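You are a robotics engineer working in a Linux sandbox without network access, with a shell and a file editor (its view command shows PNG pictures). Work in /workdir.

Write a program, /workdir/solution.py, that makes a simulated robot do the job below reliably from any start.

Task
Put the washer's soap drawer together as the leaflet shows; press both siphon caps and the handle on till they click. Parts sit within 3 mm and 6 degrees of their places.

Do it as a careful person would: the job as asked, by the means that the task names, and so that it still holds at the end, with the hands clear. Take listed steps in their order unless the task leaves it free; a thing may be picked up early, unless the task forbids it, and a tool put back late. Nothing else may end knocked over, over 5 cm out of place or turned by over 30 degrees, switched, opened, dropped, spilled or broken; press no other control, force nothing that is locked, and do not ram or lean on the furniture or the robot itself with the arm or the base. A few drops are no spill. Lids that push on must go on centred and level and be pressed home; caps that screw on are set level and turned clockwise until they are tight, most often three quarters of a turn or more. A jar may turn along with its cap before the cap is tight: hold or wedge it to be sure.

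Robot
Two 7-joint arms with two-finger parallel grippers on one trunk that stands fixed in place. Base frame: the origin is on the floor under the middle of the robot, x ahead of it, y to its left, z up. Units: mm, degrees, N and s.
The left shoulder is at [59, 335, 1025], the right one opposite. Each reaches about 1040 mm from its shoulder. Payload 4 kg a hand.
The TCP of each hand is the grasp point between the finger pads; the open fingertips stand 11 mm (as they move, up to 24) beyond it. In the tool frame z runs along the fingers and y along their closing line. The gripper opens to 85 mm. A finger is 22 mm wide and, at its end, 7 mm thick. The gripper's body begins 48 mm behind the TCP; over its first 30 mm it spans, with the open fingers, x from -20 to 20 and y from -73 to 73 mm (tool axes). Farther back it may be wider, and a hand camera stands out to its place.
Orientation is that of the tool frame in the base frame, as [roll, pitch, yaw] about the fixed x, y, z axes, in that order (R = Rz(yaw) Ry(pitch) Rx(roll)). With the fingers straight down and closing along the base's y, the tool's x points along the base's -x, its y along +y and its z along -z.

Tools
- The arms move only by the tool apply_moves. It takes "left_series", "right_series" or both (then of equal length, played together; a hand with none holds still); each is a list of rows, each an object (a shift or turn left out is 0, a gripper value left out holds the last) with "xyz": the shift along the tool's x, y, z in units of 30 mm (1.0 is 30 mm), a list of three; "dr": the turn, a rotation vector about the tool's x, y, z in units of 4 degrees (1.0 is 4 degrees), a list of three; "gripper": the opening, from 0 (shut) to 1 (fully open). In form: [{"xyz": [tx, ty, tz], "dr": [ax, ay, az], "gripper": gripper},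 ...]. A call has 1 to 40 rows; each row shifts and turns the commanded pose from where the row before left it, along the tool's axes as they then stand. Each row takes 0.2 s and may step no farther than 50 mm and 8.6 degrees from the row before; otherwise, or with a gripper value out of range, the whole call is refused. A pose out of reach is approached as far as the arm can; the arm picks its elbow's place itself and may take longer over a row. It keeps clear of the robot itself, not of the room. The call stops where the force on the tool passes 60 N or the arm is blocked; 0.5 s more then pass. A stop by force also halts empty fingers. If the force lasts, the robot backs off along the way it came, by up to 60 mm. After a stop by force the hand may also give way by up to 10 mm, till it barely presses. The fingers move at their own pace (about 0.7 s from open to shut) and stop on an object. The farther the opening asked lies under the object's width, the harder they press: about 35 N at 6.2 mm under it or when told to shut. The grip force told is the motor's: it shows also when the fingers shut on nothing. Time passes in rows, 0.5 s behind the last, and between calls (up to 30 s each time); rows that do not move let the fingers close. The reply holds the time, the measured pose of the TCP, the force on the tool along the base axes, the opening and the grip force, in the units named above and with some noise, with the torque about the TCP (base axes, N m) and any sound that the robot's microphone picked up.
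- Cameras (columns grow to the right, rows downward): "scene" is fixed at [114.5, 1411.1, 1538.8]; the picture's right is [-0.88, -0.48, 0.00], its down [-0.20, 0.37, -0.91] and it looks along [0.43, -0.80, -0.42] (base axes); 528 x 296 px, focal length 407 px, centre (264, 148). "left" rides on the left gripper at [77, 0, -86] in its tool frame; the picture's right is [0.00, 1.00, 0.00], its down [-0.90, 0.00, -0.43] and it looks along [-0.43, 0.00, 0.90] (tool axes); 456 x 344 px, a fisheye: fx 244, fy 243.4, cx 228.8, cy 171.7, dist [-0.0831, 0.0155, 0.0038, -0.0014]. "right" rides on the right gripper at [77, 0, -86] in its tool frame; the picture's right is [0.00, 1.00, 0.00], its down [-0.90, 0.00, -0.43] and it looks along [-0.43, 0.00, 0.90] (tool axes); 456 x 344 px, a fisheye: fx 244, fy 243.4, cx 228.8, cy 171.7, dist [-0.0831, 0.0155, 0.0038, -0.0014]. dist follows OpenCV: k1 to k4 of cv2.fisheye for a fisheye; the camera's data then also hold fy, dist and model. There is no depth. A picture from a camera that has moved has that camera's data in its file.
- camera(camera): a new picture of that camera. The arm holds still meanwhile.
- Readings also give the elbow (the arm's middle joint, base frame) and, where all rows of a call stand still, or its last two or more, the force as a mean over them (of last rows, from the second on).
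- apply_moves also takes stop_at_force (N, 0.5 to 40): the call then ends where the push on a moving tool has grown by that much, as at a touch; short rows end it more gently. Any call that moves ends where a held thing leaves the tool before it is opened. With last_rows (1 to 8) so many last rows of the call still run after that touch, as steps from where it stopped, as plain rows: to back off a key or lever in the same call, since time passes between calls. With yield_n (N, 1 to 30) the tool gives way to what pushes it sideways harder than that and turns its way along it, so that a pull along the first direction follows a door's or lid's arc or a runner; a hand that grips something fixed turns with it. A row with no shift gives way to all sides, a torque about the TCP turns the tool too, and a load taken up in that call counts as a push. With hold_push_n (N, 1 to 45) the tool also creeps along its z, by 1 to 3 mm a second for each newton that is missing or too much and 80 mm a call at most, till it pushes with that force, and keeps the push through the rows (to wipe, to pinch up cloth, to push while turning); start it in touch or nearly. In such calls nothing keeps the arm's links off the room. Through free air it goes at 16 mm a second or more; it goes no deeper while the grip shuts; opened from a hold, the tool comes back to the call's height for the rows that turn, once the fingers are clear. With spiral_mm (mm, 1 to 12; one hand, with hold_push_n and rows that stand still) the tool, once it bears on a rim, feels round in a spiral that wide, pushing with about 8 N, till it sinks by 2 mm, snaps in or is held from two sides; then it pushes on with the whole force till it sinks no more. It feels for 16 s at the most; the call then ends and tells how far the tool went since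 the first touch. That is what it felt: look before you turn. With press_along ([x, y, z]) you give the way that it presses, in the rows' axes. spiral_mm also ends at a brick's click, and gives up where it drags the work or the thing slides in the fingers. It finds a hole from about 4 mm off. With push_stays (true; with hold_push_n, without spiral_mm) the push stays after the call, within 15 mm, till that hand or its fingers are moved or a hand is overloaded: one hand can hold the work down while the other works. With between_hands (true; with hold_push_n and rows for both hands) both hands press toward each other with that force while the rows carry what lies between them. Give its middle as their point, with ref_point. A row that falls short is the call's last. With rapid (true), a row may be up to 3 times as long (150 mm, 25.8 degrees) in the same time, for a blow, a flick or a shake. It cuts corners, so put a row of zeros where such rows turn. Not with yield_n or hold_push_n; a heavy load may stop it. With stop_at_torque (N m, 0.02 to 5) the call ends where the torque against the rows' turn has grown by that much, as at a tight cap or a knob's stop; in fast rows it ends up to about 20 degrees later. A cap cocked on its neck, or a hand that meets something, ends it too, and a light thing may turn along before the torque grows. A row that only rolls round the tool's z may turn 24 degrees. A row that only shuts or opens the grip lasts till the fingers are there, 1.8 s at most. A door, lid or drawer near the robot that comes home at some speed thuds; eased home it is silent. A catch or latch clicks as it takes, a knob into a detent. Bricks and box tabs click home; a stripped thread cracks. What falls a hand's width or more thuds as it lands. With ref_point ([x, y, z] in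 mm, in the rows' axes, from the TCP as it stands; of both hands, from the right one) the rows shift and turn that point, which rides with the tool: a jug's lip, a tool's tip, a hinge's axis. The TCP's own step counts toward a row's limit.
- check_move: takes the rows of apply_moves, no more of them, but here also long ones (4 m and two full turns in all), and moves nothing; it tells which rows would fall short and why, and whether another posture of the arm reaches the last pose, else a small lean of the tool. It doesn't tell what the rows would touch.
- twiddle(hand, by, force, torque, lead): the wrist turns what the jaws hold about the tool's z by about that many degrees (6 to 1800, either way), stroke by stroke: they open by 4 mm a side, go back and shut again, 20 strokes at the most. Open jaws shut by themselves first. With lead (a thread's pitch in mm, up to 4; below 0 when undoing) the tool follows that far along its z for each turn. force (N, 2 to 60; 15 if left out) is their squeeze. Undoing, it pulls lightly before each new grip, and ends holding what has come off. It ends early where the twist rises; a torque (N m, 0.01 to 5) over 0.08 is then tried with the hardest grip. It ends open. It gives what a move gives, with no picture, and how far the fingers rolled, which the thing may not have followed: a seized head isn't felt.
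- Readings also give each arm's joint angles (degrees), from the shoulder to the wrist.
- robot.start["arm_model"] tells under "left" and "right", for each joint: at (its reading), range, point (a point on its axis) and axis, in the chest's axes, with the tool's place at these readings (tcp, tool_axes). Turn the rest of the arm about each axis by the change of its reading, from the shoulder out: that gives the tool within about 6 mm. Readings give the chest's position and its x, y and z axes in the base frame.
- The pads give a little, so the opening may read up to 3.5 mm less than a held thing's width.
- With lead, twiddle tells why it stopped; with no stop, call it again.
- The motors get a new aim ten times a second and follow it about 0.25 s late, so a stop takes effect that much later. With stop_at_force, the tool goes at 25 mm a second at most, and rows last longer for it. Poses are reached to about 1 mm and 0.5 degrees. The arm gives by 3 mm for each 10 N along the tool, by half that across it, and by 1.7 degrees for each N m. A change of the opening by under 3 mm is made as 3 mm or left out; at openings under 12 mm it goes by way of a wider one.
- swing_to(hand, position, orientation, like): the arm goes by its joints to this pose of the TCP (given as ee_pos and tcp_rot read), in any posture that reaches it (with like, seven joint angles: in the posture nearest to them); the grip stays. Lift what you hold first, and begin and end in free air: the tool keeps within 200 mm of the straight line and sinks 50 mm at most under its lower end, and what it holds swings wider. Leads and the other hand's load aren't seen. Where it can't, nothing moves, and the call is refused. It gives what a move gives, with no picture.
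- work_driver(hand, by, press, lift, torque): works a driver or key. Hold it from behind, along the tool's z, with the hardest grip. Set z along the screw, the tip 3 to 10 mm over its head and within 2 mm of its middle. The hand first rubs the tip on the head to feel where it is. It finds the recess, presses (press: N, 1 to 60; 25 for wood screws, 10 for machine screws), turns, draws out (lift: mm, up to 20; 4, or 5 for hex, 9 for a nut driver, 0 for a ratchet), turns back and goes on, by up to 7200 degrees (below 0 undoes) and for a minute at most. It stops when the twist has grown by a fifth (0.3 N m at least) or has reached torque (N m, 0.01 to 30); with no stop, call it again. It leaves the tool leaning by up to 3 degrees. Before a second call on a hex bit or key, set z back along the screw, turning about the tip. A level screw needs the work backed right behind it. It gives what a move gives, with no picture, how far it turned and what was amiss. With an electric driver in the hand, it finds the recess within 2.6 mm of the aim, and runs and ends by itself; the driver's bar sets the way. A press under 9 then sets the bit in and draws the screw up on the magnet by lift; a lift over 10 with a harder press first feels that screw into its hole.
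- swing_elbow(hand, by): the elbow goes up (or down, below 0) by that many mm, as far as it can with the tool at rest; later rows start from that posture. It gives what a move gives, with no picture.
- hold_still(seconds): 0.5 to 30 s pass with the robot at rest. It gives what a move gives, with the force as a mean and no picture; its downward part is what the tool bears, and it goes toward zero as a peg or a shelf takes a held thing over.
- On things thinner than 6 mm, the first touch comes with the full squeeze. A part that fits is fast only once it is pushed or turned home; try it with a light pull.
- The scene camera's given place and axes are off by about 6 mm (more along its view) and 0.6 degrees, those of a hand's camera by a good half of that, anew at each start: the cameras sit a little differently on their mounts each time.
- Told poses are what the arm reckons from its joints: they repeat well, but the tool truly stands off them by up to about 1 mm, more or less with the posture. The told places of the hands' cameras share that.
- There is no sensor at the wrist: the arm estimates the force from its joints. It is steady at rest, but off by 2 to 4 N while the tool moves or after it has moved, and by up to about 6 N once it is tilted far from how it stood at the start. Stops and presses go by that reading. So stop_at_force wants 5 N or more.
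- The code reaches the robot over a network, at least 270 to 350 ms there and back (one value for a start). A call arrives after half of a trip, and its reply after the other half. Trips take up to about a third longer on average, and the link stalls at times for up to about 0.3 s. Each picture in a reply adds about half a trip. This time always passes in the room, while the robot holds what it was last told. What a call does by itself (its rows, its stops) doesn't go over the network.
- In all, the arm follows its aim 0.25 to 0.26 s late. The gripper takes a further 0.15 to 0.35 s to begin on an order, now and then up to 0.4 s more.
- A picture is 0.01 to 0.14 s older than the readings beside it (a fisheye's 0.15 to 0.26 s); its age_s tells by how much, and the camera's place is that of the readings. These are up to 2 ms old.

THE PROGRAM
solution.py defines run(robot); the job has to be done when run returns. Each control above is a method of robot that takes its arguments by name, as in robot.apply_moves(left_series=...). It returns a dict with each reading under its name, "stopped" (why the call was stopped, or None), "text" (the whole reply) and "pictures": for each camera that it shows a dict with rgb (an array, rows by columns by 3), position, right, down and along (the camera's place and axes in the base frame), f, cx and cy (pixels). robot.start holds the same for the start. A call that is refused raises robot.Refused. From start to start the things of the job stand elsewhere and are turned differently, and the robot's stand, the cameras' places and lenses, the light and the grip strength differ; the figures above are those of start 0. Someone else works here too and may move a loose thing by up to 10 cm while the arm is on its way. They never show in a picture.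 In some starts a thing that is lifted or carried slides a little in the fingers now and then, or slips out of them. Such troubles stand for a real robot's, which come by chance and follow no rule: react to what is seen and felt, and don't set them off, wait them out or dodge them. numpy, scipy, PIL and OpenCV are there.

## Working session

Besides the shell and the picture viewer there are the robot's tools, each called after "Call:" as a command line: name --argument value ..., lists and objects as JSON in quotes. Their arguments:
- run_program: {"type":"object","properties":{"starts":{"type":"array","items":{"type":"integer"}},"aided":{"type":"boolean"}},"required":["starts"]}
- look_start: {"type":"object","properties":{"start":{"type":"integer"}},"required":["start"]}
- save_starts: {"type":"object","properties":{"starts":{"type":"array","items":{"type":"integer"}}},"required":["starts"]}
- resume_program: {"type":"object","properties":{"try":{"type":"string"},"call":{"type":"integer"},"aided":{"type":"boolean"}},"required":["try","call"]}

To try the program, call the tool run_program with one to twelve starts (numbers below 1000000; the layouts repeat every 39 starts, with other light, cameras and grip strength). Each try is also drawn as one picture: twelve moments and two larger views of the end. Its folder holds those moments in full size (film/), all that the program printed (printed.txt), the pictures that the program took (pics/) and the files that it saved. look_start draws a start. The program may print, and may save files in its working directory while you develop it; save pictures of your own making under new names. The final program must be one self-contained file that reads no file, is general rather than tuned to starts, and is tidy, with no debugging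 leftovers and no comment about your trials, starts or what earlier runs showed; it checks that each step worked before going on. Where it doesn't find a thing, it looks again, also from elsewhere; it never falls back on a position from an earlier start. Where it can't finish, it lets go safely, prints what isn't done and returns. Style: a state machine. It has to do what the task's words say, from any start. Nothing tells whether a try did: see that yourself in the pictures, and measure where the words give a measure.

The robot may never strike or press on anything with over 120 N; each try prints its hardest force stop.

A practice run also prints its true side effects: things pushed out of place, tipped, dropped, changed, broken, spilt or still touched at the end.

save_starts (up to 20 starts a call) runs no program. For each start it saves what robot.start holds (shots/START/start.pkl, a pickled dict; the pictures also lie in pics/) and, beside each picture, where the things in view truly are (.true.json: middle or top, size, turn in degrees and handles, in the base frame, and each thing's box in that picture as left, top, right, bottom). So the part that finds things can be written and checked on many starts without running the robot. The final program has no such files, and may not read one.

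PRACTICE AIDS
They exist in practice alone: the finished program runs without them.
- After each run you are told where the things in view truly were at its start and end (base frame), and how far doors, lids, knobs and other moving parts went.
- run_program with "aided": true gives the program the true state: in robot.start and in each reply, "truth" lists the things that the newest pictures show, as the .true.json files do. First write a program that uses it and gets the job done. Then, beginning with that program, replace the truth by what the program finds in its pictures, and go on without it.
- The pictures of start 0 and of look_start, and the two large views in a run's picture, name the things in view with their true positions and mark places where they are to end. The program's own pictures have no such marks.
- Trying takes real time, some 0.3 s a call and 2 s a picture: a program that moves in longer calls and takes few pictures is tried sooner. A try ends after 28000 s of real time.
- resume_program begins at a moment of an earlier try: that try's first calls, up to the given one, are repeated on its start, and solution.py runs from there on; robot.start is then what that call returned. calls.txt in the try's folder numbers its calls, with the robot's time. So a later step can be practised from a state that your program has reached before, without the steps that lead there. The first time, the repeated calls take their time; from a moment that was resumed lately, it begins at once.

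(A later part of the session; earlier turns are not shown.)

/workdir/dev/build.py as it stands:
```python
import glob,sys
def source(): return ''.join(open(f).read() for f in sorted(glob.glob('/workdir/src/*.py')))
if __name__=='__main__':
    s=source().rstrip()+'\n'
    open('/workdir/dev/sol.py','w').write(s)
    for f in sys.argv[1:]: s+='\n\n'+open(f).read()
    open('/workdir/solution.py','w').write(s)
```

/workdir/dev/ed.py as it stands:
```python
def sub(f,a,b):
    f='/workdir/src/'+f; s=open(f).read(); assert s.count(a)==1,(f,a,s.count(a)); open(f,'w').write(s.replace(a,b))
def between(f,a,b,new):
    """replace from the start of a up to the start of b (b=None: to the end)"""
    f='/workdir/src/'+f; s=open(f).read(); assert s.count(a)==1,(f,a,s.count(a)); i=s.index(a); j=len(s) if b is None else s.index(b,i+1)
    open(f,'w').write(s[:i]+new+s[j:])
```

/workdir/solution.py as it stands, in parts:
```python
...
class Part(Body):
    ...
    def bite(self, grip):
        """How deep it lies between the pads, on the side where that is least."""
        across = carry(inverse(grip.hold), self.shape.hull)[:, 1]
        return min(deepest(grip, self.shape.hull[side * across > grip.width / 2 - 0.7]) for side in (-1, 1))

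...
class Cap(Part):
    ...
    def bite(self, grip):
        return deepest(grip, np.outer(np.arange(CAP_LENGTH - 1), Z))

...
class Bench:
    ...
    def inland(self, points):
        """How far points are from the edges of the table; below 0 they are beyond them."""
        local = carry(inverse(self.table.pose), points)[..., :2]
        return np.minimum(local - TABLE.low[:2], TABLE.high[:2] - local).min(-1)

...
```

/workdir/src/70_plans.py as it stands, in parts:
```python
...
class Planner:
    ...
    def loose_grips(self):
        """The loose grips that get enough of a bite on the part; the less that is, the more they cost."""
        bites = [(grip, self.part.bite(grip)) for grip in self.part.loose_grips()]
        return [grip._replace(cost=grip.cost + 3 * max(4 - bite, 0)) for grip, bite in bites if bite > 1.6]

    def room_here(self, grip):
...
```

```bash
cd /workdir; cat src/40_arm.py; cat dev/t_caps.py dev/lg; ls runs | tail -5
```

```text
# ------------------------------------------------------------------ the arms

UPPER_ARM, FOREARM, WRIST = 421.0, 314.0, 309.0
USUAL_POSTURE = [-40, 18, -13, 90, 0, 75, 60]
FOREARM_SHAPE = Shape(rods=[(0, 0, -45, FOREARM, 48)], spacing=15)

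# The wrist's distance from the shoulder, the forearm's roll, the wrist's bend and twist, and the axis of the bend.
Posture = namedtuple("Posture", "reach roll bend twist hinge")


def blend(start, end, step=30.0, turn_step=7.5):
    """Poses in even steps along the straight way from one pose to another."""
    way = offset(start, end)
    count = max(1, int(np.ceil(max(np.linalg.norm(way[:3]) / step, np.linalg.norm(way[3:]) / turn_step) - 1e-6)))
    return list(start @ nudge(np.arange(1, count + 1)[:, None] / count * way))


class Arm:
    """One arm: its reach, its moves, its camera and the part it holds."""

    def __init__(self, robot, name, readings):
        self.robot, self.name, self.readings = robot, name, readings
        self.side = 1 if name == "left" else -1
        self.shoulder = np.array([59.0, 335.0 * self.side, 1025.0])
        self.mount, self.white = np.zeros(6), np.full(3, 210, np.float32)
        self.aim, self.load, self.hold, self.way_back, self.clicks = self.tool, None, None, None, 0

    def reading(self, key):
        return np.asarray(self.readings[f"{self.name}_{key}"], float)

    @property
    def tool(self):
        return pose(self.reading("ee_pos"), Rotation.from_euler("xyz", self.reading("tcp_rot"), degrees=True).as_matrix())

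    @property
    def opening(self):
        return float(np.clip(self.reading("opening"), 0, FULL_OPENING))

    @property
    def flipped(self):
        """Whether the shoulder or the wrist is bent the other way than usual."""
        angles = self.reading("joint angles")
        return abs(angles[0]) > 105 or abs(angles[2]) > 120 or angles[5] < 0

    @property
    def hand(self):
        return Body(hand_shape(round(self.opening)), self.tool)

    @property
    def limbs(self):
        wrist = carry(self.tool, -WRIST * Z)
        return [self.hand, Body(FOREARM_SHAPE, frame_of(wrist, self.reading("elbow") - wrist, (1, 2, 3)))]

    def joints(self, tools):
        """Where the wrist and the elbow will be at these tool poses."""
        wrist = tools[..., :3, 3] - WRIST * tools[..., :3, 2]
        span = wrist - self.shoulder
        reach = np.linalg.norm(span, axis=-1, keepdims=True)
        along = np.minimum((UPPER_ARM ** 2 - FOREARM ** 2 + reach ** 2) / (2 * reach), UPPER_ARM)
        outward = unit(np.cross(Z, span)) * self.side
        up = unit(np.cross(span, outward)) * self.side
        return wrist, self.shoulder + unit(span) * along + (0.988 * up + 0.155 * outward) * np.sqrt(UPPER_ARM ** 2 - along ** 2)

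    def bones(self, tool):
        """Points along the middle of the arm, from the back of the hand to the shoulder."""
        corners = [carry(tool, -130 * Z), *self.joints(tool), self.shoulder]
        return np.vstack([np.linspace(start, end, 9) for start, end in zip(corners, corners[1:])])

    def posture(self, tools):
        """How the arm will stand at these tool poses."""
        (wrist, elbow), forward = self.joints(tools), tools[..., :3, 2]
        forearm = unit(wrist - elbow)
        hinge = unit(np.cross(forward, forearm))
        twist = np.degrees(np.arctan2((hinge * tools[..., :3, 0]).sum(-1), (hinge * tools[..., :3, 1]).sum(-1)))
        return Posture(np.linalg.norm(wrist - self.shoulder, axis=-1), angle(hinge, np.cross(forearm, elbow - self.shoulder)),
                       angle(forearm, forward), twist, hinge)

    def trespass(self, tools):
        """How far the wrist would be over on the other arm's side."""
        return np.maximum(-self.side * (tools[..., 1, 3] - WRIST * tools[..., 1, 2]), 0)

    def slack(self, tools):
        """Roughly how many degrees the tightest joint has to spare at these tool poses."""
        tools = np.asarray(tools)
        reach, roll, bend, twist, _ = self.posture(tools)
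        return np.min([(724 - reach) / 2, (reach - 280) / 2, (105 - roll) / 1.5, bend - 20, 111 - bend, 158 - np.abs(twist),
                       (270 - self.trespass(tools)) / 3], axis=0)

    def sweep(self, corners):
        """Poses along straight lines through the corners; the wrist untwists the way it can."""
        poses, all_twists = [], self.posture(np.array(corners)).twist
        all_twists[0] += 360 * np.round((self.side * self.reading("joint angles")[6] - all_twists[0]) / 360)
        for start, end, twists in zip(corners, corners[1:], zip(all_twists, all_twists[1:])):
            stride = 30.0 if self.load else 42.0
            count = 1 + int(max(apart(start, end)[0] / stride, angle(start[:3, 2], end[:3, 2]) / 4,
                                abs(twists[1] - twists[0]) / 7))
            for share in np.arange(1, count + 1) / count:
                between = start + (end - start) * share
                hinge = self.posture(frame_of(between[:3, 3], between[:3, 2], (1, 2, 3))).hinge
                poses.append(frame_of(between[:3, 3], between[:3, 2], hinge)
                             @ turn(Z, twists[0] + (twists[1] - twists[0]) * share))
        return poses

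    def call(self, rows, **options):
        return self.note(self.robot.apply_moves(**{f"{self.name}_series": rows}, **options))

    def swing(self, goal):
        """Goes by the joints to a pose in the usual posture; tells whether there was a way."""
        angles = Rotation.from_matrix(goal[:3, :3]).as_euler("xyz", degrees=True)
        try:
            self.note(self.robot.swing_to(hand=self.name, position=goal[:3, 3].tolist(), orientation=angles.tolist(),
                                          like=USUAL_POSTURE))
        except self.robot.Refused:
            return False
        self.aim = self.tool
        return True

    def raise_elbow(self):
        elbow, usual = self.reading("elbow"), self.joints(self.tool)[1]
        if np.linalg.norm(elbow - usual) > 75 and elbow[2] < usual[2] - 3:
            self.note(self.robot.swing_elbow(hand=self.name, by=float(usual[2] - elbow[2])))

    def can_follow(self, poses):
        rows = self.rows(poses[::-1 - len(poses) // 40][::-1], np.inf, np.inf)
        return "fall short" not in self.robot.check_move(**{f"{self.name}_series": rows})["text"]

    def note(self, reply):
        self.readings.update(reply)
        sounds = " ".join(line for line in reply["text"].splitlines() if "heard" in line)
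        self.clicks += sounds.count("snap") + sounds.count("click") - sounds.count("pop")
        if self.load:
            self.load.pose = self.tool @ inverse(self.hold)
        return reply["stopped"]

    def rows(self, poses, step, turn_step):
        steps = [self.aim]
        for target in poses:
            steps += blend(steps[-1], target, step, turn_step)
        ways = [offset(before, after) for before, after in zip(steps, steps[1:])]
        return [{"xyz": (way[:3] / 30).tolist(), "dr": (way[3:] / 4).tolist()} for way in ways]

    def follow(self, poses, step=45.0, turn_step=8.4, **options):
        """Runs through the poses; returns why it was stopped, or None."""
        rows, stopped = self.rows(poses, step, turn_step) + [{}, {}], None
        while rows and not stopped:
            stopped, rows = self.call(rows[:40], **options), rows[40:]
        self.aim = self.tool if stopped else poses[-1]
        if self.load and not self.holding():
            raise Trouble(f"the {self.load.name} left the fingers")
        return stopped

    def move(self, poses, step=45.0, within=2.5):
        """A move through free air, which has to arrive; what is left over is taken out once."""
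        stopped = self.follow(poses, step)
        distance, degrees = apart(self.tool, poses[-1])
        if not stopped and within < max(distance, 2 * degrees) < 15:
            self.aim = self.tool
            stopped = self.follow(poses[-1:])
            distance, degrees = apart(self.tool, poses[-1])
        if stopped or distance > 4 or degrees > 2:
            self.aim = self.tool
            raise Trouble(f"the {self.name} hand did not get to its place ({stopped or 'out of reach'})")

    def trim(self, target):
        self.move([target], within=0.9)

    def feel_round(self, way):
        """Feels in a small spiral for the hole, pushing lightly along a way."""
        self.call([{}] * 3, hold_push_n=10, spiral_mm=4, press_along=(way @ self.tool[:3, :3]).tolist())
        self.aim = self.tool

    def push(self, way, force, depth=45.0):
        """Pushes harder step by step, giving way to the side, till something clicks; then it eases off."""
        rest, clicks, start = self.reading("force"), self.clicks, self.tool
        for _ in range(20):
            felt = self.reading("force") - rest
            if self.clicks > clicks or -felt @ way > force or (self.tool - start)[:3, 3] @ way > depth:
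                break
            if self.follow([pose(3 * way + 0.3 * (felt - way * (felt @ way))) @ self.aim]):
                break
        self.follow([self.tool], step=8)
        return self.clicks > clicks

    def set_fingers(self, opening):
        self.call([{"gripper": min(opening / FULL_OPENING, 1.0)}, {}, {}])

    def open_round(self, width, gap):
        self.set_fingers(max(width + 2 * gap, 13))

    def grasp(self, part, width):
        self.set_fingers(0)
        if not self.holding() or not -4.5 < self.opening - width < 2.5:
            raise Trouble(f"the fingers did not get hold of the {part.name}")

    def holding(self):
        return self.opening > 0.8 and self.reading("grasp_force") > 8
from offline import *
from multiprocessing import Pool
def cases():
    for d in sorted(glob.glob('/workdir/runs/04[235]_*')):
        L=open(d+'/log.txt').read(); first=True
        for m in re.finditer(r'== (choose_grip|done) \[siphon cap\].*call=(\d+)',L):
            if m[1]=='done': first=True
            elif first: first=False; yield d.split('/')[-1],int(m[2])
def edge(b,P):
    q=carry(inverse(b.board.pose),P)[...,:2]; return np.minimum(q-TABLE.low[:2],TABLE.high[:2]-q).min(-1)
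def one(c):
    job=thaw(c[0],c[1],'choose_grip'); b,p=job.bench,job.part; b.unrest=0; out=[]; t0=time.time(); n=L=R=0; sl=[];rm=[]
    for k in range(4):
        pl=Planner(b,p).best()
        if pl is None: out.append('NONE'); n=9; break
        a=p.middle; t=p.pose@pl.grip.hold; u=pl.place@pl.grip.hold; r=min(finger_room(b,p,p.pose,pl.grip,pl.gap),8 if pl.final else finger_room(b,p,pl.place,pl.grip,5)); p.pose=pl.place; n+=1
        ln=np.linalg.norm(p.middle-a); L+=ln; R+=np.mean(np.exp(-edge(b,np.linspace(a,p.middle,20))/45)); sl.append(pl.arm.slack([t,u]).min()); rm.append(r)
        out.append(f"{pl.arm.name[0]}{carry(inverse(b.board.pose),a)[:2].round().astype(int).tolist()} {angle(t[:3,2],-Z):.0f}/{angle(u[:3,2],-Z):.0f} s{sl[-1]:.0f}")
        if pl.final: break
    return c,n,L,R,min(sl,default=0),min(rm,default=0),time.time()-t0,out
if __name__=='__main__':
    C=list(cases())
    with Pool(2) as P: A=P.map(one,C)
    if len(sys.argv)>1:
        for a in A[:int(sys.argv[1])]: print(a[0][0][9:],*a[-1])
    M=np.array([a[1:-1] for a in A]); print(len(A),'moves',np.bincount(M[:,0].astype(int)),'length %.0f risk %.3f slack %.1f room %.1f cpu %.1f'%tuple(M[:,1:].mean(0)),'slack<8:',(M[:,3]<8).sum(),'room<2.6:',(M[:,4]<2.6).sum())
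#!/bin/bash
# lg RUN_START [pattern to start from] [width] : compact log
f=$(ls -d /workdir/runs/*$1)/log.txt
sed -n "/${2:-== find}/,\$p" $f | sed 's/head pan, tilt: \[[^]]*\]\( | \)\?//; s/\.0\([],]\)/\1/g; s/the force on the tool changed by as much as was asked.*/FORCE/; s/{.stop_at_force.: \([0-9]*\)}/s\1/' | grep -v "^== \(choose_part\|size_up\|done\|let_go\|recover\|choose_grip\|take\|set_down\|release\)" | grep -v "^   call . [0-9]* s\(10\|20\|7\) F.*[0-9]  *$" | grep -v "^   call . [0-9]*  F.*[0-9]  *$" | cut -c1-${3:-200}
047_start156
047_start157
047_start163
047_start166
047_start169
```

```bash
cd /workdir/dev; export OMP_NUM_THREADS=1 OPENBLAS_NUM_THREADS=1
python3 build.py; cp ../solution.py ../tmp/clean_047.py; cp -r ../src ../tmp/src_047
python3 - <<'E'
import re
s=open('t_caps.py').read()
s=s.replace("sl=[];rm=[]","sl=[];rm=[];sh=0;se=0")
s=s.replace("a=p.middle; t=","bite=p.bite(pl.grip); sh+=bite<5.9 and not pl.final; se+=bite<5.9 and not pl.final and b.inland(p.middle)<80; a=p.middle; t=")
s=s.replace(""" s{sl[-1]:.0f}")""",""" s{sl[-1]:.0f} b{bite:.1f}")""")
s=s.replace("time.time()-t0,out","time.time()-t0,sh,se,out")
s=s.replace("cpu %.1f'","cpu %.1f shallow %.2f at edge %.2f'")
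open('t_caps.py','w').write(s)
E
time python3 t_caps.py 80 > ../tmp/caps_before.txt; tail -1 ../tmp/caps_before.txt
```

```text
71 moves [ 0  0 36 33  0  0  0  0  0  2] length 540 risk 0.256 slack 10.5 room 6.3 cpu 9.8 shallow 0.85 at edge 0.38 slack<8: 30 room<2.6: 3
real	6m1.930s
user	11m30.172s
sys	0m3.374s
```

```bash
cd /workdir/dev; export OMP_NUM_THREADS=1 OPENBLAS_NUM_THREADS=1
python3 - <<'E'
import sys; sys.path.insert(0,'/workdir/dev')
from ed import *
sub('/workdir/src/70_plans.py','''        """The loose grips that get enough of a bite on the part; the less that is, the more they cost."""
        bites = [(grip, self.part.bite(grip)) for grip in self.part.loose_grips()]
        return [grip._replace(cost=grip.cost + 3 * max(4 - bite, 0)) for grip, bite in bites if bite > 1.6]
''','''        """The loose grips that get enough of a bite on the part.  The less that is, the more they cost,
        and most of all for a round part near an edge of the table, over which it could roll."""
        part, peril = self.part, np.clip((80 - self.bench.inland(self.part.middle)) / 40, 0, 1)
        enough, rate = (6, 4 + 25 * peril) if part.shape.round else (4, 3)
        bites = [(grip, part.bite(grip)) for grip in part.loose_grips()]
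        return [grip._replace(cost=grip.cost + rate * max(enough - bite, 0)) for grip, bite in bites if bite > 1.6]
''')
E
python3 build.py; time python3 t_caps.py 80 > ../tmp/caps_after.txt; tail -1 ../tmp/caps_after.txt; head -30 ../tmp/caps_after.txt | cut -c1-170
```

```text
71 moves [ 0  0 36 33  0  0  0  0  0  2] length 540 risk 0.256 slack 10.5 room 6.3 cpu 7.9 shallow 0.85 at edge 0.38 slack<8: 30 room<2.6: 3
41 r[-130, -372] 53/38 s7 b3.6 r[-58, -150] 0/0 s25 b11.0
41 r[-68, -239] 12/12 s23 b5.5 l[-58, -250] 32/60 s10 b4.0 r[-58, 100] 0/0 s39 b11.0
43 r[-51, -41] 0/0 s26 b8.0 l[-58, 100] 53/38 s20 b3.6 l[-58, 100] 10/10 s32 b10.0
43 l[-60, -364] 30/60 s10 b6.0 r[-58, -250] 10/10 s29 b10.0
45 r[-109, -327] 39/52 s21 b3.9 l[-58, -250] 0/0 s28 b11.0
45 r[1, -360] 33/60 s19 b4.0 l[-58, 275] 10/10 s23 b10.0
47 r[-37, -331] 40/52 s13 b3.9 r[-58, -250] 10/10 s22 b10.0
47 r[20, -257] 0/0 s31 b8.5 l[-58, -150] 46/45 s1 b3.1 l[-58, 100] 0/0 s23 b11.0
49 r[-122, -365] 18/19 s20 b4.3 r[-58, -150] 32/60 s2 b4.0 l[-25, 225] 10/10 s29 b10.0
49 l[-141, -69] 1/0 s25 b8.5 l[-58, -150] 32/60 s9 b4.0 r[-58, -250] 10/10 s20 b10.0
50 l[-135, -287] 46/45 s26 b3.8 l[-58, 100] 0/0 s20 b11.0
50 r[5, -333] 40/52 s12 b3.9 r[-58, -250] 10/10 s22 b10.0
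51 l[-48, 116] 40/52 s7 b3.9 l[-58, 150] 10/10 s25 b10.0
51 l[-52, -250] 19/19 s21 b4.3 r[-50, 250] 38/52 s12 b5.9 l[-50, 250] 10/10 s21 b10.0
52 r[-130, -333] 38/52 s6 b3.9 r[-58, -250] 10/10 s22 b10.0
52 NONE
53 r[-82, -374] 39/52 s12 b5.9 r[-58, 175] 0/0 s26 b11.0
53 r[34, -239] 15/15 s22 b6.9 r[-58, -250] 52/38 s12 b2.9 r[-58, -150] 10/10 s25 b10.0
54 r[-45, -363] 6/0 s24 b8.5 l[-58, -150] 32/60 s0 b4.0 r[-58, -250] 10/10 s27 b10.0
54 l[-135, -172] 39/52 s25 b3.9 l[-33, 250] 10/10 s25 b10.0
55 r[83, -250] 2/0 s23 b8.5 r[-58, -150] 30/60 s3 b6.0 r[-58, -250] 10/10 s25 b10.0
55 r[118, -369] 0/0 s23 b8.5 r[-58, -150] 30/60 s3 b6.0 r[-58, -250] 0/0 s21 b11.0
56 r[-45, -120] 0/0 s18 b8.5 r[-58, -250] 52/38 s18 b2.9 r[-58, -150] 0/0 s21 b11.0
56 r[4, -356] 25/52 s14 b5.9 l[-25, 250] 10/10 s24 b10.0
39 r[157, -329] 12/30 s17 b6.0 l[-17, 175] 30/60 s26 b6.0 l[-67, 275] 0/0 s24 b11.0
39 r[-122, -171] 51/38 s26 b6.0 l[-58, -150] 0/0 s34 b11.0
40 l[-60, 69] 19/19 s29 b4.3 l[-8, 175] 40/52 s4 b3.9 l[-17, 250] 10/10 s29 b10.0
40 r[9, -367] 40/52 s4 b3.9 r[-58, -250] 0/0 s25 b11.0
42 r[46, -242] 0/0 s24 b8.5 r[-58, -250] 46/45 s3 b3.8 r[-58, -250] 10/10 s23 b10.0
42 r[-9, -360] 0/0 s23 b8.0 l[-58, -250] 40/52 s18 b3.9 l[-58, 100] 10/10 s24 b10.0Traceback (most recent call last):
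  File "<stdin>", line 3, in <module>
  File "/workdir/dev/ed.py", line 2, in sub
    f='/workdir/src/'+f; s=open(f).read(); assert s.count(a)==1,(f,a,s.count(a)); open(f,'w').write(s.replace(a,b))
                           ~~~~^^^
FileNotFoundError: [Errno 2] No such file or directory: '/workdir/src//workdir/src/70_plans.py'

real	4m58.972s
user	9m19.692s
sys	0m2.816s
```

```bash
cd /workdir/dev; export OMP_NUM_THREADS=1 OPENBLAS_NUM_THREADS=1
python3 - <<'E' && python3 build.py && time python3 t_caps.py 80 > ../tmp/caps_after.txt; tail -1 ../tmp/caps_after.txt; head -30 ../tmp/caps_after.txt | cut -c1-170
import sys; sys.path.insert(0,'/workdir/dev')
from ed import *
sub('70_plans.py','''        """The loose grips that get enough of a bite on the part; the less that is, the more they cost."""
        bites = [(grip, self.part.bite(grip)) for grip in self.part.loose_grips()]
        return [grip._replace(cost=grip.cost + 3 * max(4 - bite, 0)) for grip, bite in bites if bite > 1.6]
''','''        """The loose grips that get enough of a bite on the part.  The less that is, the more they cost,
        and most of all for a round part near an edge of the table, over which it could roll."""
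        part, peril = self.part, np.clip((80 - self.bench.inland(self.part.middle)) / 40, 0, 1)
        enough, rate = (6, 4 + 25 * peril) if part.shape.round else (4, 3)
        bites = [(grip, part.bite(grip)) for grip in part.loose_grips()]
        return [grip._replace(cost=grip.cost + rate * max(enough - bite, 0)) for grip, bite in bites if bite > 1.6]
''')
E
```

```text
71 moves [ 0  0 27 42  0  0  0  0  0  2] length 541 risk 0.272 slack 9.5 room 6.7 cpu 11.7 shallow 0.48 at edge 0.15 slack<8: 32 room<2.6: 4
41 l[-130, -372] 38/52 s4 b5.9 r[-58, 100] 0/0 s25 b11.0
41 r[-68, -239] 0/0 s20 b8.5 r[-58, -250] 40/52 s9 b3.9 r[-58, -150] 0/0 s27 b11.0
43 r[-51, -41] 0/0 s26 b8.0 l[-58, 100] 45/45 s6 b6.0 l[-58, 100] 10/10 s32 b10.0
43 l[-60, -364] 30/60 s10 b6.0 r[-58, -250] 10/10 s29 b10.0
45 r[-109, -327] 29/60 s11 b6.0 l[-58, -250] 0/0 s28 b11.0
45 r[1, -360] 31/60 s1 b5.5 r[-58, -250] 10/10 s28 b10.0
47 r[-37, -331] 39/52 s2 b5.9 r[-58, -250] 10/10 s22 b10.0
47 r[20, -257] 12/12 s26 b5.5 l[-58, -150] 32/60 s16 b4.0 l[-58, 100] 0/0 s23 b11.0
49 r[-122, -365] 14/15 s5 b6.9 l[-58, -150] 32/60 s9 b4.0 r[-58, -250] 10/10 s20 b10.0
49 l[-141, -69] 1/0 s25 b8.5 l[-58, -150] 32/60 s9 b4.0 r[-58, -250] 10/10 s20 b10.0
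50 l[-135, -287] 45/45 s13 b6.0 l[-58, 100] 0/0 s20 b11.0
50 r[5, -333] 38/52 s16 b5.9 l[-17, 250] 10/10 s29 b10.0
51 l[-48, 116] 40/52 s7 b3.9 l[-58, 150] 10/10 s25 b10.0
51 r[-52, -250] 10/10 s9 b6.2 l[-58, -250] 45/45 s21 b6.0 r[-58, -250] 10/10 s25 b10.0
52 r[-130, -333] 16/15 s23 b6.9 r[-58, -150] 30/60 s1 b6.0 r[-58, -250] 10/10 s22 b10.0
52 NONE
53 r[-82, -374] 53/38 s10 b6.0 r[-58, 175] 0/0 s26 b11.0
53 r[34, -239] 15/15 s23 b6.9 r[-58, 175] 52/38 s21 b6.0 r[-58, 175] 0/0 s22 b11.0
54 r[-45, -363] 6/0 s24 b8.5 l[-58, -150] 30/60 s1 b6.0 r[-58, -250] 10/10 s27 b10.0
54 l[-135, -172] 37/52 s15 b5.9 l[-33, 250] 10/10 s25 b10.0
55 r[83, -250] 2/0 s23 b8.5 r[-58, -150] 30/60 s3 b6.0 r[-58, -250] 10/10 s25 b10.0
55 r[118, -369] 0/0 s23 b8.5 r[-58, -150] 30/60 s3 b6.0 r[-58, -250] 0/0 s21 b11.0
56 l[-45, -120] 0/0 s23 b8.5 l[-33, 200] 40/52 s19 b3.9 l[-58, 100] 0/0 s29 b11.0
56 r[4, -356] 25/52 s14 b5.9 l[-25, 250] 10/10 s24 b10.0
39 r[157, -329] 12/30 s17 b6.0 l[-17, 175] 30/60 s26 b6.0 l[-67, 275] 0/0 s24 b11.0
39 r[-122, -171] 51/38 s26 b6.0 l[-58, -150] 0/0 s34 b11.0
40 l[-60, 69] 0/0 s31 b8.5 l[-17, 250] 38/52 s14 b5.9 l[-17, 250] 10/10 s29 b10.0
40 r[9, -367] 0/0 s24 b8.5 l[-58, -150] 32/60 s6 b4.0 r[-58, -250] 0/0 s25 b11.0
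42 r[46, -242] 12/12 s11 b5.5 l[-58, -150] 30/60 s1 b6.0 r[-58, -250] 10/10 s27 b10.0
42 r[-9, -360] 0/0 s23 b8.0 l[-58, -250] 45/45 s7 b6.0 l[-58, 100] 10/10 s24 b10.0
real	7m43.137s
user	13m48.330s
sys	0m3.257s
```

```bash
cd /workdir/dev; python3 build.py trace.py
```

```text
(no output)
```

Call:
run_program --starts '[208,197,201,203,205,209,210,211,212,198,219,222]' --aided true

```text
start 208: the program ran to its end; ended at 1373 s after 539 calls; force stops 0; side effects: none; picture: runs/048_start208/film.png
truly, at the start (base frame, mm): long divider middle [428.0, -20.0, 785.0], turned -90.0 degrees; short divider middle [613.0, -210.0, 784.0], turned -90.0 degrees; gel flap middle [613.0, -290.0, 784.0], turned -90.0 degrees; sieve middle [513.0, -210.0, 784.0], turned -90.0 degrees; short divider middle [513.0, -290.0, 784.0], turned -90.0 degrees; softener cover middle [453.0, 210.0, 763.0], turned -179.0 degrees; front panel middle [578.0, 300.0, 790.0], turned 180.0 degrees; siphon cap middle [398.0, -332.0, 761.0], turned -41.0 degrees; siphon cap middle [485.0, -85.0, 761.0], turned -33.0 degrees; drawer handle middle [588.0, 210.0, 770.0], turned 0.0 degrees; soap drawer shell middle [583.0, -16.0, 778.0], turned -90.0 degrees; soap drawer job board middle [528.0, 0.0, 752.0], turned -90.0 degrees; soap drawer leaflet middle [785.0, 0.0, 873.0], turned -90.0 degrees
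truly, at the end (base frame, mm): long divider middle [583.0, -21.0, 789.0], turned -90.0 degrees; short divider middle [549.0, -1.0, 788.0], turned -90.0 degrees; gel flap middle [617.0, 19.0, 788.0], turned -90.0 degrees; sieve middle [617.0, -107.0, 788.0], turned -90.0 degrees; short divider middle [549.0, -71.0, 788.0], turned -90.0 degrees; softener cover middle [549.0, 49.0, 813.0], turned -90.0 degrees; front panel middle [584.0, 108.0, 790.0], turned 180.0 degrees; siphon cap middle [549.0, -36.0, 775.0], turned -49.0 degrees; siphon cap middle [549.0, 29.0, 775.0], turned 62.0 degrees; drawer handle middle [584.0, 127.0, 795.0], turned 180.0 degrees
The drawer is put together.

start 197: the program ran to its end; ended at 1118 s after 473 calls; force stops 0; side effects: none; picture: runs/048_start197/film.png
truly, at the start (base frame, mm): long divider middle [528.0, -70.0, 785.0], turned -90.0 degrees; short divider middle [713.0, -260.0, 784.0], turned -90.0 degrees; gel flap middle [713.0, -340.0, 784.0], turned -90.0 degrees; sieve middle [613.0, -260.0, 784.0], turned -90.0 degrees; short divider middle [613.0, -340.0, 784.0], turned -90.0 degrees; softener cover middle [533.0, 176.0, 763.0], turned -90.0 degrees; front panel middle [678.0, 250.0, 790.0], turned 180.0 degrees; siphon cap middle [560.0, -289.0, 761.0], turned -13.0 degrees; siphon cap middle [498.0, -422.0, 751.0], turned -52.0 degrees; drawer handle middle [729.0, 304.0, 753.0], turned -13.0 degrees; soap drawer shell middle [683.0, -66.0, 778.0], turned -90.0 degrees; soap drawer job board middle [628.0, -50.0, 752.0], turned -90.0 degrees
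truly, at the end (base frame, mm): long divider middle [683.0, -71.0, 789.0], turned -90.0 degrees; short divider middle [649.0, -51.0, 788.0], turned -90.0 degrees; gel flap middle [717.0, -30.0, 788.0], turned -89.0 degrees; sieve middle [717.0, -155.0, 788.0], turned -90.0 degrees; short divider middle [649.0, -120.0, 788.0], turned -90.0 degrees; softener cover middle [649.0, -1.0, 813.0], turned -90.0 degrees; front panel middle [683.0, 58.0, 790.0], turned -180.0 degrees; siphon cap middle [649.0, -21.0, 775.0], turned 80.0 degrees; siphon cap middle [649.0, -86.0, 775.0], turned 124.0 degrees; drawer handle middle [683.0, 77.0, 795.0], turned -180.0 degrees
The drawer is put together.

start 201: the program ran to its end; ended at 1055 s after 433 calls; force stops 0; side effects: none; picture: runs/048_start201/film.png
truly, at the start (base frame, mm): long divider middle [428.0, 80.0, 785.0], turned -90.0 degrees; short divider middle [613.0, -110.0, 784.0], turned -90.0 degrees; gel flap middle [613.0, -190.0, 784.0], turned -90.0 degrees; sieve middle [513.0, -110.0, 784.0], turned -90.0 degrees; short divider middle [513.0, -190.0, 784.0], turned -90.0 degrees; softener cover middle [458.0, 280.0, 763.0], turned 90.0 degrees; front panel middle [578.0, 400.0, 790.0], turned -180.0 degrees; siphon cap middle [529.0, -260.0, 751.0], turned 160.0 degrees; siphon cap middle [419.0, -226.0, 761.0], turned 10.0 degrees; drawer handle middle [605.0, 343.0, 758.0], turned 5.0 degrees; soap drawer shell middle [583.0, 84.0, 778.0], turned -90.0 degrees; soap drawer job board middle [528.0, 100.0, 752.0], turned -90.0 degrees; soap drawer leaflet middle [785.0, 100.0, 873.0], turned -90.0 degrees
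truly, at the end (base frame, mm): long divider middle [582.0, 79.0, 789.0], turned -90.0 degrees; short divider middle [548.0, 99.0, 788.0], turned 90.0 degrees; gel flap middle [616.0, 119.0, 788.0], turned 90.0 degrees; sieve middle [616.0, -6.0, 788.0], turned -90.0 degrees; short divider middle [548.0, 29.0, 788.0], turned -90.0 degrees; softener cover middle [549.0, 148.0, 813.0], turned -90.0 degrees; front panel middle [582.0, 208.0, 790.0], turned -180.0 degrees; siphon cap middle [548.0, 64.0, 775.0], turned -28.0 degrees; siphon cap middle [548.0, 129.0, 775.0], turned 50.0 degrees; drawer handle middle [582.0, 227.0, 795.0], turned 0.0 degrees
The drawer is put together.

start 203: the program ran to its end; ended at 1297 s after 524 calls; force stops 0; side effects: none; picture: runs/048_start203/film.png
truly, at the start (base frame, mm): long divider middle [528.0, 30.0, 785.0], turned -90.0 degrees; short divider middle [713.0, -160.0, 784.0], turned -90.0 degrees; gel flap middle [713.0, -240.0, 784.0], turned -90.0 degrees; sieve middle [613.0, -160.0, 784.0], turned -90.0 degrees; short divider middle [613.0, -240.0, 784.0], turned -90.0 degrees; softener cover middle [555.0, 223.0, 763.0], turned 4.0 degrees; front panel middle [678.0, 350.0, 790.0], turned 180.0 degrees; siphon cap middle [591.0, -281.0, 761.0], turned 134.0 degrees; siphon cap middle [649.0, -210.0, 761.0], turned 18.0 degrees; drawer handle middle [588.0, 299.0, 758.0], turned -13.0 degrees; soap drawer job board middle [628.0, 50.0, 752.0], turned -90.0 degrees; soap drawer shell middle [683.0, 34.0, 778.0], turned -90.0 degrees
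truly, at the end (base frame, mm): long divider middle [684.0, 29.0, 789.0], turned -90.0 degrees; short divider middle [650.0, 49.0, 788.0], turned -90.0 degrees; gel flap middle [717.0, 69.0, 788.0], turned -90.0 degrees; sieve middle [718.0, -56.0, 788.0], turned -91.0 degrees; short divider middle [649.0, -21.0, 788.0], turned -90.0 degrees; softener cover middle [650.0, 99.0, 813.0], turned -90.0 degrees; front panel middle [684.0, 158.0, 790.0], turned 180.0 degrees; siphon cap middle [650.0, 14.0, 775.0], turned 162.0 degrees; siphon cap middle [650.0, 79.0, 775.0], turned -111.0 degrees; drawer handle middle [684.0, 177.0, 795.0], turned 180.0 degrees
take: the short divider left the fingers
The drawer is put together.

start 205: the program ran to its end; ended at 1387 s after 535 calls; force stops 0; side effects: none; picture: runs/048_start205/film.png
truly, at the start (base frame, mm): long divider middle [378.0, -70.0, 785.0], turned -90.0 degrees; short divider middle [563.0, -260.0, 784.0], turned -90.0 degrees; gel flap middle [563.0, -340.0, 784.0], turned -90.0 degrees; sieve middle [463.0, -260.0, 784.0], turned -90.0 degrees; short divider middle [463.0, -340.0, 784.0], turned -90.0 degrees; softener cover middle [381.0, 116.0, 763.0], turned -151.0 degrees; front panel middle [528.0, 250.0, 790.0], turned 180.0 degrees; siphon cap middle [339.0, -119.0, 761.0], turned 176.0 degrees; siphon cap middle [356.0, -414.0, 751.0], turned 108.0 degrees; drawer handle middle [373.0, 208.0, 758.0], turned 19.0 degrees; soap drawer shell middle [533.0, -66.0, 778.0], turned -90.0 degrees; soap drawer job board middle [478.0, -50.0, 752.0], turned -90.0 degrees; soap drawer leaflet middle [735.0, -50.0, 873.0], turned -90.0 degrees
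truly, at the end (base frame, mm): long divider middle [532.0, -70.0, 789.0], turned -90.0 degrees; short divider middle [498.0, -51.0, 788.0], turned -90.0 degrees; gel flap middle [566.0, -30.0, 788.0], turned -90.0 degrees; sieve middle [565.0, -155.0, 788.0], turned -90.0 degrees; short divider middle [498.0, -120.0, 788.0], turned -89.0 degrees; softener cover middle [498.0, -2.0, 813.0], turned -90.0 degrees; front panel middle [531.0, 58.0, 790.0], turned -180.0 degrees; siphon cap middle [498.0, -86.0, 775.0], turned 48.0 degrees; siphon cap middle [498.0, -21.0, 775.0], turned 107.0 degrees; drawer handle middle [531.0, 77.0, 795.0], turned -180.0 degrees
back_out: the front panel does not go in
The drawer is put together.

start 209: the program ran to its end; ended at 1131 s after 472 calls; force stops 0; side effects: none; picture: runs/048_start209/film.png
truly, at the start (base frame, mm): long divider middle [378.0, -120.0, 785.0], turned -90.0 degrees; short divider middle [563.0, -310.0, 784.0], turned -90.0 degrees; gel flap middle [563.0, -390.0, 784.0], turned -90.0 degrees; sieve middle [463.0, -310.0, 784.0], turned -90.0 degrees; short divider middle [463.0, -390.0, 784.0], turned -90.0 degrees; softener cover middle [380.0, 172.0, 763.0], turned 165.0 degrees; front panel middle [528.0, 200.0, 790.0], turned 180.0 degrees; siphon cap middle [397.0, -474.0, 751.0], turned 165.0 degrees; siphon cap middle [512.0, -339.0, 761.0], turned -19.0 degrees; drawer handle middle [488.0, 77.0, 758.0], turned -55.0 degrees; soap drawer job board middle [478.0, -100.0, 752.0], turned -90.0 degrees; soap drawer shell middle [533.0, -116.0, 778.0], turned -90.0 degrees; soap drawer leaflet middle [735.0, -100.0, 873.0], turned -90.0 degrees
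truly, at the end (base frame, mm): long divider middle [532.0, -121.0, 789.0], turned -90.0 degrees; short divider middle [499.0, -101.0, 788.0], turned -90.0 degrees; gel flap middle [567.0, -81.0, 788.0], turned -90.0 degrees; sieve middle [566.0, -206.0, 788.0], turned -90.0 degrees; short divider middle [499.0, -171.0, 788.0], turned -90.0 degrees; softener cover middle [499.0, -52.0, 813.0], turned -90.0 degrees; front panel middle [532.0, 8.0, 790.0], turned -180.0 degrees; siphon cap middle [499.0, -136.0, 775.0], turned -90.0 degrees; drawer handle middle [532.0, 26.0, 795.0], turned -180.0 degrees
The drawer is put together.

start 210: the program ran to its end; ended at 1099 s after 459 calls; force stops 0; side effects: none; picture: runs/048_start210/film.png
truly, at the start (base frame, mm): long divider middle [528.0, -20.0, 785.0], turned -90.0 degrees; short divider middle [713.0, -210.0, 784.0], turned -90.0 degrees; gel flap middle [713.0, -290.0, 784.0], turned -90.0 degrees; sieve middle [613.0, -210.0, 784.0], turned -90.0 degrees; short divider middle [613.0, -290.0, 784.0], turned -90.0 degrees; softener cover middle [535.0, 169.0, 763.0], turned -69.0 degrees; front panel middle [678.0, 300.0, 790.0], turned 180.0 degrees; siphon cap middle [582.0, -362.0, 751.0], turned -89.0 degrees; siphon cap middle [493.0, -172.0, 761.0], turned 147.0 degrees; drawer handle middle [552.0, 315.0, 758.0], turned -109.0 degrees; soap drawer job board middle [628.0, 0.0, 752.0], turned -90.0 degrees; soap drawer shell middle [683.0, -16.0, 778.0], turned -90.0 degrees
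truly, at the end (base frame, mm): long divider middle [683.0, -21.0, 789.0], turned -90.0 degrees; short divider middle [650.0, -1.0, 788.0], turned -90.0 degrees; gel flap middle [717.0, 19.0, 788.0], turned -90.0 degrees; sieve middle [717.0, -107.0, 788.0], turned -90.0 degrees; short divider middle [649.0, -71.0, 788.0], turned -90.0 degrees; softener cover middle [649.0, 49.0, 813.0], turned -90.0 degrees; front panel middle [684.0, 108.0, 790.0], turned 180.0 degrees; siphon cap middle [650.0, 29.0, 775.0], turned 163.0 degrees; siphon cap middle [650.0, -36.0, 775.0], turned 121.0 degrees; drawer handle middle [684.0, 127.0, 795.0], turned 180.0 degrees
The drawer is put together.

start 211: the program ran to its end; ended at 1218 s after 498 calls; force stops 0; side effects: none; picture: runs/048_start211/film.png
truly, at the start (base frame, mm): long divider middle [478.0, 30.0, 785.0], turned -90.0 degrees; short divider middle [663.0, -160.0, 784.0], turned -90.0 degrees; gel flap middle [663.0, -240.0, 784.0], turned -90.0 degrees; sieve middle [563.0, -160.0, 784.0], turned -90.0 degrees; short divider middle [563.0, -240.0, 784.0], turned -90.0 degrees; softener cover middle [487.0, 342.0, 763.0], turned 98.0 degrees; front panel middle [628.0, 350.0, 790.0], turned 180.0 degrees; siphon cap middle [695.0, -319.0, 751.0], turned -119.0 degrees; siphon cap middle [660.0, -198.0, 761.0], turned 0.0 degrees; drawer handle middle [524.0, 224.0, 758.0], turned -163.0 degrees; soap drawer shell middle [633.0, 34.0, 778.0], turned -90.0 degrees; soap drawer job board middle [578.0, 50.0, 752.0], turned -90.0 degrees; soap drawer leaflet middle [832.0, 69.0, 873.0], turned -90.0 degrees
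truly, at the end (base frame, mm): long divider middle [633.0, 29.0, 789.0], turned -90.0 degrees; short divider middle [600.0, 49.0, 788.0], turned -90.0 degrees; gel flap middle [668.0, 69.0, 788.0], turned -90.0 degrees; sieve middle [667.0, -56.0, 788.0], turned -90.0 degrees; short divider middle [599.0, -21.0, 788.0], turned -91.0 degrees; softener cover middle [600.0, 99.0, 813.0], turned -90.0 degrees; front panel middle [634.0, 158.0, 790.0], turned 180.0 degrees; siphon cap middle [600.0, 14.0, 775.0], turned -38.0 degrees; siphon cap middle [600.0, 79.0, 775.0], turned -41.0 degrees; drawer handle middle [635.0, 177.0, 795.0], turned 180.0 degrees
aim: the long divider left the fingers
The drawer is put together.

start 212: the program ran to its end; ended at 1267 s after 522 calls; force stops 0; side effects: none; picture: runs/048_start212/film.png
truly, at the start (base frame, mm): long divider middle [478.0, -70.0, 785.0], turned -90.0 degrees; short divider middle [663.0, -260.0, 784.0], turned -90.0 degrees; gel flap middle [663.0, -340.0, 784.0], turned -90.0 degrees; sieve middle [563.0, -260.0, 784.0], turned -90.0 degrees; short divider middle [563.0, -340.0, 784.0], turned -90.0 degrees; softener cover middle [469.0, 159.0, 763.0], turned -99.0 degrees; front panel middle [628.0, 250.0, 790.0], turned 180.0 degrees; siphon cap middle [582.0, -406.0, 756.0], turned -135.0 degrees; siphon cap middle [532.0, -170.0, 761.0], turned 90.0 degrees; drawer handle middle [598.0, 155.0, 767.0], turned 64.0 degrees; soap drawer shell middle [633.0, -66.0, 778.0], turned -90.0 degrees; soap drawer job board middle [578.0, -50.0, 752.0], turned -90.0 degrees
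truly, at the end (base frame, mm): long divider middle [634.0, -72.0, 789.0], turned -90.0 degrees; short divider middle [600.0, -51.0, 788.0], turned -90.0 degrees; gel flap middle [668.0, -32.0, 788.0], turned -89.0 degrees; sieve middle [668.0, -156.0, 788.0], turned -90.0 degrees; short divider middle [600.0, -121.0, 788.0], turned -91.0 degrees; softener cover middle [600.0, -1.0, 813.0], turned -90.0 degrees; front panel middle [634.0, 58.0, 790.0], turned -180.0 degrees; siphon cap middle [600.0, -86.0, 775.0], turned -178.0 degrees; siphon cap middle [600.0, -21.0, 775.0], turned -166.0 degrees; drawer handle middle [634.0, 76.0, 795.0], turned 180.0 degrees
The drawer is put together.

start 198: the program ran to its end; ended at 1645 s after 647 calls; force stops 0; side effects: none; picture: runs/048_start198/film.png
truly, at the start (base frame, mm): long divider middle [528.0, -20.0, 785.0], turned -90.0 degrees; short divider middle [713.0, -210.0, 784.0], turned -90.0 degrees; gel flap middle [713.0, -290.0, 784.0], turned -90.0 degrees; sieve middle [613.0, -210.0, 784.0], turned -90.0 degrees; short divider middle [613.0, -290.0, 784.0], turned -90.0 degrees; softener cover middle [539.0, 190.0, 763.0], turned 68.0 degrees; front panel middle [678.0, 300.0, 790.0], turned 180.0 degrees; siphon cap middle [619.0, -360.0, 751.0], turned 2.0 degrees; siphon cap middle [673.0, -242.0, 761.0], turned -2.0 degrees; drawer handle middle [528.0, 344.0, 757.0], turned -167.0 degrees; soap drawer job board middle [628.0, 0.0, 752.0], turned -90.0 degrees; soap drawer shell middle [683.0, -16.0, 778.0], turned -90.0 degrees
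truly, at the end (base frame, mm): long divider middle [684.0, -21.0, 789.0], turned -90.0 degrees; short divider middle [650.0, -1.0, 788.0], turned 90.0 degrees; gel flap middle [719.0, 18.0, 788.0], turned -90.0 degrees; sieve middle [718.0, -106.0, 788.0], turned -90.0 degrees; short divider middle [650.0, -71.0, 788.0], turned -90.0 degrees; softener cover middle [650.0, 48.0, 813.0], turned -90.0 degrees; front panel middle [684.0, 108.0, 790.0], turned 180.0 degrees; siphon cap middle [650.0, -36.0, 775.0], turned -10.0 degrees; siphon cap middle [650.0, 29.0, 775.0], turned -48.0 degrees; drawer handle middle [684.0, 126.0, 795.0], turned 180.0 degrees
reach: the siphon cap is not where it was
set_down: the siphon cap left the fingers
aim: the short divider left the fingers
back_out: the front panel does not go in
The drawer is put together.

start 219: the program ran to its end; ended at 1154 s after 457 calls; force stops 0; side effects: none; picture: runs/048_start219/film.png
truly, at the start (base frame, mm): long divider middle [428.0, 30.0, 785.0], turned -90.0 degrees; short divider middle [613.0, -160.0, 784.0], turned -90.0 degrees; gel flap middle [613.0, -240.0, 784.0], turned -90.0 degrees; sieve middle [513.0, -160.0, 784.0], turned -90.0 degrees; short divider middle [513.0, -240.0, 784.0], turned -90.0 degrees; softener cover middle [413.0, 279.0, 763.0], turned -84.0 degrees; front panel middle [578.0, 350.0, 790.0], turned 180.0 degrees; siphon cap middle [466.0, 116.0, 761.0], turned 37.0 degrees; siphon cap middle [454.0, -184.0, 761.0], turned 34.0 degrees; drawer handle middle [516.0, 226.0, 758.0], turned -83.0 degrees; soap drawer shell middle [583.0, 34.0, 778.0], turned -90.0 degrees; soap drawer job board middle [528.0, 50.0, 752.0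], turned -90.0 degrees; soap drawer leaflet middle [790.0, -5.0, 873.0], turned -90.0 degrees
truly, at the end (base frame, mm): long divider middle [583.0, 29.0, 789.0], turned -90.0 degrees; short divider middle [549.0, 49.0, 788.0], turned 90.0 degrees; gel flap middle [617.0, 69.0, 788.0], turned 90.0 degrees; sieve middle [617.0, -56.0, 788.0], turned -90.0 degrees; short divider middle [549.0, -21.0, 788.0], turned -90.0 degrees; softener cover middle [549.0, 97.0, 813.0], turned -90.0 degrees; front panel middle [583.0, 158.0, 790.0], turned 180.0 degrees; siphon cap middle [549.0, 14.0, 775.0], turned 107.0 degrees; siphon cap middle [549.0, 79.0, 775.0], turned -29.0 degrees; drawer handle middle [583.0, 176.0, 795.0], turned 180.0 degrees
The drawer is put together.

start 222: the program ran to its end; ended at 1232 s after 523 calls; force stops 0; side effects: none; picture: runs/048_start222/film.png
truly, at the start (base frame, mm): long divider middle [428.0, -20.0, 785.0], turned -90.0 degrees; short divider middle [613.0, -210.0, 784.0], turned -90.0 degrees; gel flap middle [613.0, -290.0, 784.0], turned -90.0 degrees; sieve middle [513.0, -210.0, 784.0], turned -90.0 degrees; short divider middle [513.0, -290.0, 784.0], turned -90.0 degrees; softener cover middle [449.0, 195.0, 763.0], turned 68.0 degrees; front panel middle [578.0, 300.0, 790.0], turned 180.0 degrees; siphon cap middle [467.0, -367.0, 751.0], turned -31.0 degrees; siphon cap middle [426.0, -252.0, 761.0], turned -16.0 degrees; drawer handle middle [637.0, 210.0, 767.0], turned -117.0 degrees; soap drawer shell middle [583.0, -16.0, 778.0], turned -90.0 degrees; soap drawer job board middle [528.0, 0.0, 752.0], turned -90.0 degrees; soap drawer leaflet middle [788.0, -94.0, 873.0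], turned -90.0 degrees
truly, at the end (base frame, mm): long divider middle [584.0, -21.0, 789.0], turned -90.0 degrees; short divider middle [550.0, -1.0, 788.0], turned -90.0 degrees; gel flap middle [617.0, 19.0, 788.0], turned -89.0 degrees; sieve middle [618.0, -105.0, 788.0], turned -90.0 degrees; short divider middle [550.0, -71.0, 788.0], turned -90.0 degrees; softener cover middle [550.0, 48.0, 813.0], turned -90.0 degrees; front panel middle [583.0, 108.0, 790.0], turned -180.0 degrees; siphon cap middle [549.0, 29.0, 775.0], turned 60.0 degrees; siphon cap middle [550.0, -36.0, 775.0], turned 60.0 degrees; drawer handle middle [583.0, 127.0, 795.0], turned -180.0 degrees
The drawer is put together.
```

```bash
cd /workdir/dev; for s in 205 198; do echo "--- $s"; ./lg 048_start$s "== find \[front panel" 190 | sed -n '1,/== find \[handle/p' | head -60; done
```

```text
--- 205
== find [front panel] t=1102 cpu=198 views=78 call=429
  spot front panel True [49.8, 300.2, 40.8] [-0, -0, -1] [0.88] [0.1, 0.4, 0.7] [78]
  plan left final w 8 tilts [10, 10] slack [42, 41] room [8, 6.3] to [56, 114, -1]
== reach [front panel] t=1115 cpu=200 views=79 call=434
  reach [0.9] [-0.1, -0.2, 0, -0.3, 0.1, 0.2] [0.1, 0.5, 0.7]
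   call l 7 s11 F [0, -0, -1] open 8.0 40.5  
== aim [front panel] t=1134 cpu=201 views=80 call=443
  gauge front panel 0.87 moved [0.1, -0.1, -0.7, 0, -0.2, -0.3] to place [2.1, 3.4, 70.1, -0, 3.9, -0.4] shell [-0, 0.1, -0, -0, 0, -0] [-0.4, 0.4, -0.1] [80, 81]
== fit [front panel] t=1145 cpu=206 views=82 call=449
   call l 3  F [-1, 0, 0] open 8.0 40.9 [2.3, 3.5, 65.9, -0, 3.8, 0.1] 
   call l 3  F [-2, 1, 1] open 8.0 40.9 [1.4, 1.4, 65, -0.2, 4.3, 0] 
   call l 29 s12 F [-1, -1, 2] open 8.0 40.5 [-1.5, -1.1, 40.4, -0.2, 0.3, -0.4] 
   call l 16 s14 F [-5, 2, 12] open 8.0 40.7 [-0.9, -1.3, 6.7, -0.2, -0.3, -0.3] 
   short left [7.4, 0.5] goal [537, 64, 838] [-0.18, -0, -0.98] model [609, 4, 70, -31] q [31, 49, 10, 70, -12, 71, -19] elbow [334, 169, 1300]
== back_out [front panel] t=1163 cpu=206 views=82 call=453
!! back_out: the front panel does not go in
== aim [front panel] t=1168 cpu=206 views=82 call=454
  gauge front panel 0.92 moved [0.2, -0.1, 0.1, 0, 0, 0.1] to place [1.9, 2.3, 71.4, 0.1, 4.1, -0.5] shell [-0, 0, -0.2, -0, 0, 0] [0.5, 0.4, 0.9] [82, 83]
== fit [front panel] t=1182 cpu=211 views=84 call=462
   call l 3  F [-1, -0, 1] open 8.0 41.1 [0.8, 1.8, 65.4, 0, 4.1, 0] 
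   call l 3  F [-0, 0, 1] open 8.0 41.2 [2.1, 2.1, 65, 0, 4, -0.1] 
   call l 29 s12 F [0, -0, 1] open 8.0 41.1 [-0.8, -1.1, 40.2, -0.1, -0.1, -0] 
   call l 16 s14 F [-2, -1, 7] open 8.0 40.7 [-0.6, -1, 1.1, -0.1, -0.2, -0] 
== check [front panel] t=1208 cpu=211 views=84 call=470
  gauge front panel 0.92 moved [-0.5, -0.4, 1.3, 0.3, -0.3, -0] to place [-0.5, -0.4, 1.4, 0.3, -0.3, -0] shell [0, 0, -0, -0, -0, -0] [0.7, 0.3, 0.8] [84, 85]
== find [handle] t=1208 cpu=214 views=86 call=472
--- 198
== find [front panel] t=1430 cpu=305 views=105 call=554
  spot front panel True [49.6, 299.3, 40.4] [0, -0.01, -1] [0.93] [-0.1, -0.7, 0.8] [105]
  plan left final w 8 tilts [10, 10] slack [27, 34] room [8, 5.5] to [55, 112, -0]
== reach [front panel] t=1445 cpu=307 views=106 call=560
  reach [0.94] [0.1, 0.6, 0.1, 0, -0.1, -0] [0, -0.1, 0.9]
   call l 7 s11 F [-1, -1, -1] open 7.9 21.9  
== aim [front panel] t=1466 cpu=308 views=107 call=570
  gauge front panel 0.9 moved [-0.4, 0.4, 0.6, 0.5, -0, 0.1] to place [1.7, 2.1, 72, 0.2, 4, 0.2] shell [0, 0, 0, -0, -0, 0] [-0.4, 0.4, 0.9] [107, 108]
== fit [front panel] t=1477 cpu=311 views=109 call=576
   call l 3  F [0, -1, -2] open 7.9 21.5 [2.5, 1.5, 66.1, -0.3, 4, -0.3] 
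   call l 3  F [-0, -0, -2] open 7.9 21.8 [2.2, 3.1, 64.7, 0.3, 4.1, 0.2] 
   call l 29 s12 F [-0, 1, 2] open 7.9 21.6 [0.1, 0.5, 40.5, 0.3, 0.4, 0.1] 
   call l 16 s14 F [-5, 2, 11] open 7.9 21.8 [0, -0.3, 5, 0.3, -0, 0.1] 
   short left [5.5, 0.3] goal [681, 113, 836] [0.18, -0.01, -0.98] model [619, 15, 54, -30] q [19, 51, -4, 66, 8, 54, -26] elbow [372, 230, 1289]
== back_out [front panel] t=1494 cpu=311 views=109 call=580
!! back_out: the front panel does not go in
== aim [front panel] t=1498 cpu=311 views=109 call=581
  gauge front panel 0.87 moved [0.6, -0.2, -3.6, -0, -0.1, 0] to place [2.7, 1.8, 67.3, 0.4, 4.3, 0.3] shell [0, 0.2, -0, -0, -0, -0] [-0.5, 0.1, 1.4] [109, 110]
== fit [front panel] t=1515 cpu=314 views=111 call=590
   call l 3  F [1, -1, 0] open 7.9 22.0 [2.8, 2, 64.9, 0.4, 4.3, 0.3] 
   call l 3  F [1, -0, 0] open 7.9 21.6 [2.6, 2.1, 65.9, -0.1, 3.8, -0.2] 
   call l 29 s12 F [-2, 0, -1] open 7.9 22.1 [0.3, -0.4, 41.4, -0, -0.1, -0.1] 
   call l 16 s14 F [-5, 0, 3] open 7.9 21.5 [0.9, -0.3, 1.2, -0, -0.2, -0.1] 
== check [front panel] t=1539 cpu=314 views=111 call=598
  gauge front panel 0.93 moved [1.3, -2.2, 0.7, -2, -0.7, 0] to place [1.3, -2.2, 0.7, -2, -0.7, 0] shell [-0, -0, -0, 0, 0, 0] [-0.1, -1.1, 1] [111, 112]
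== find [handle] t=1539 cpu=315 views=113 call=600
```

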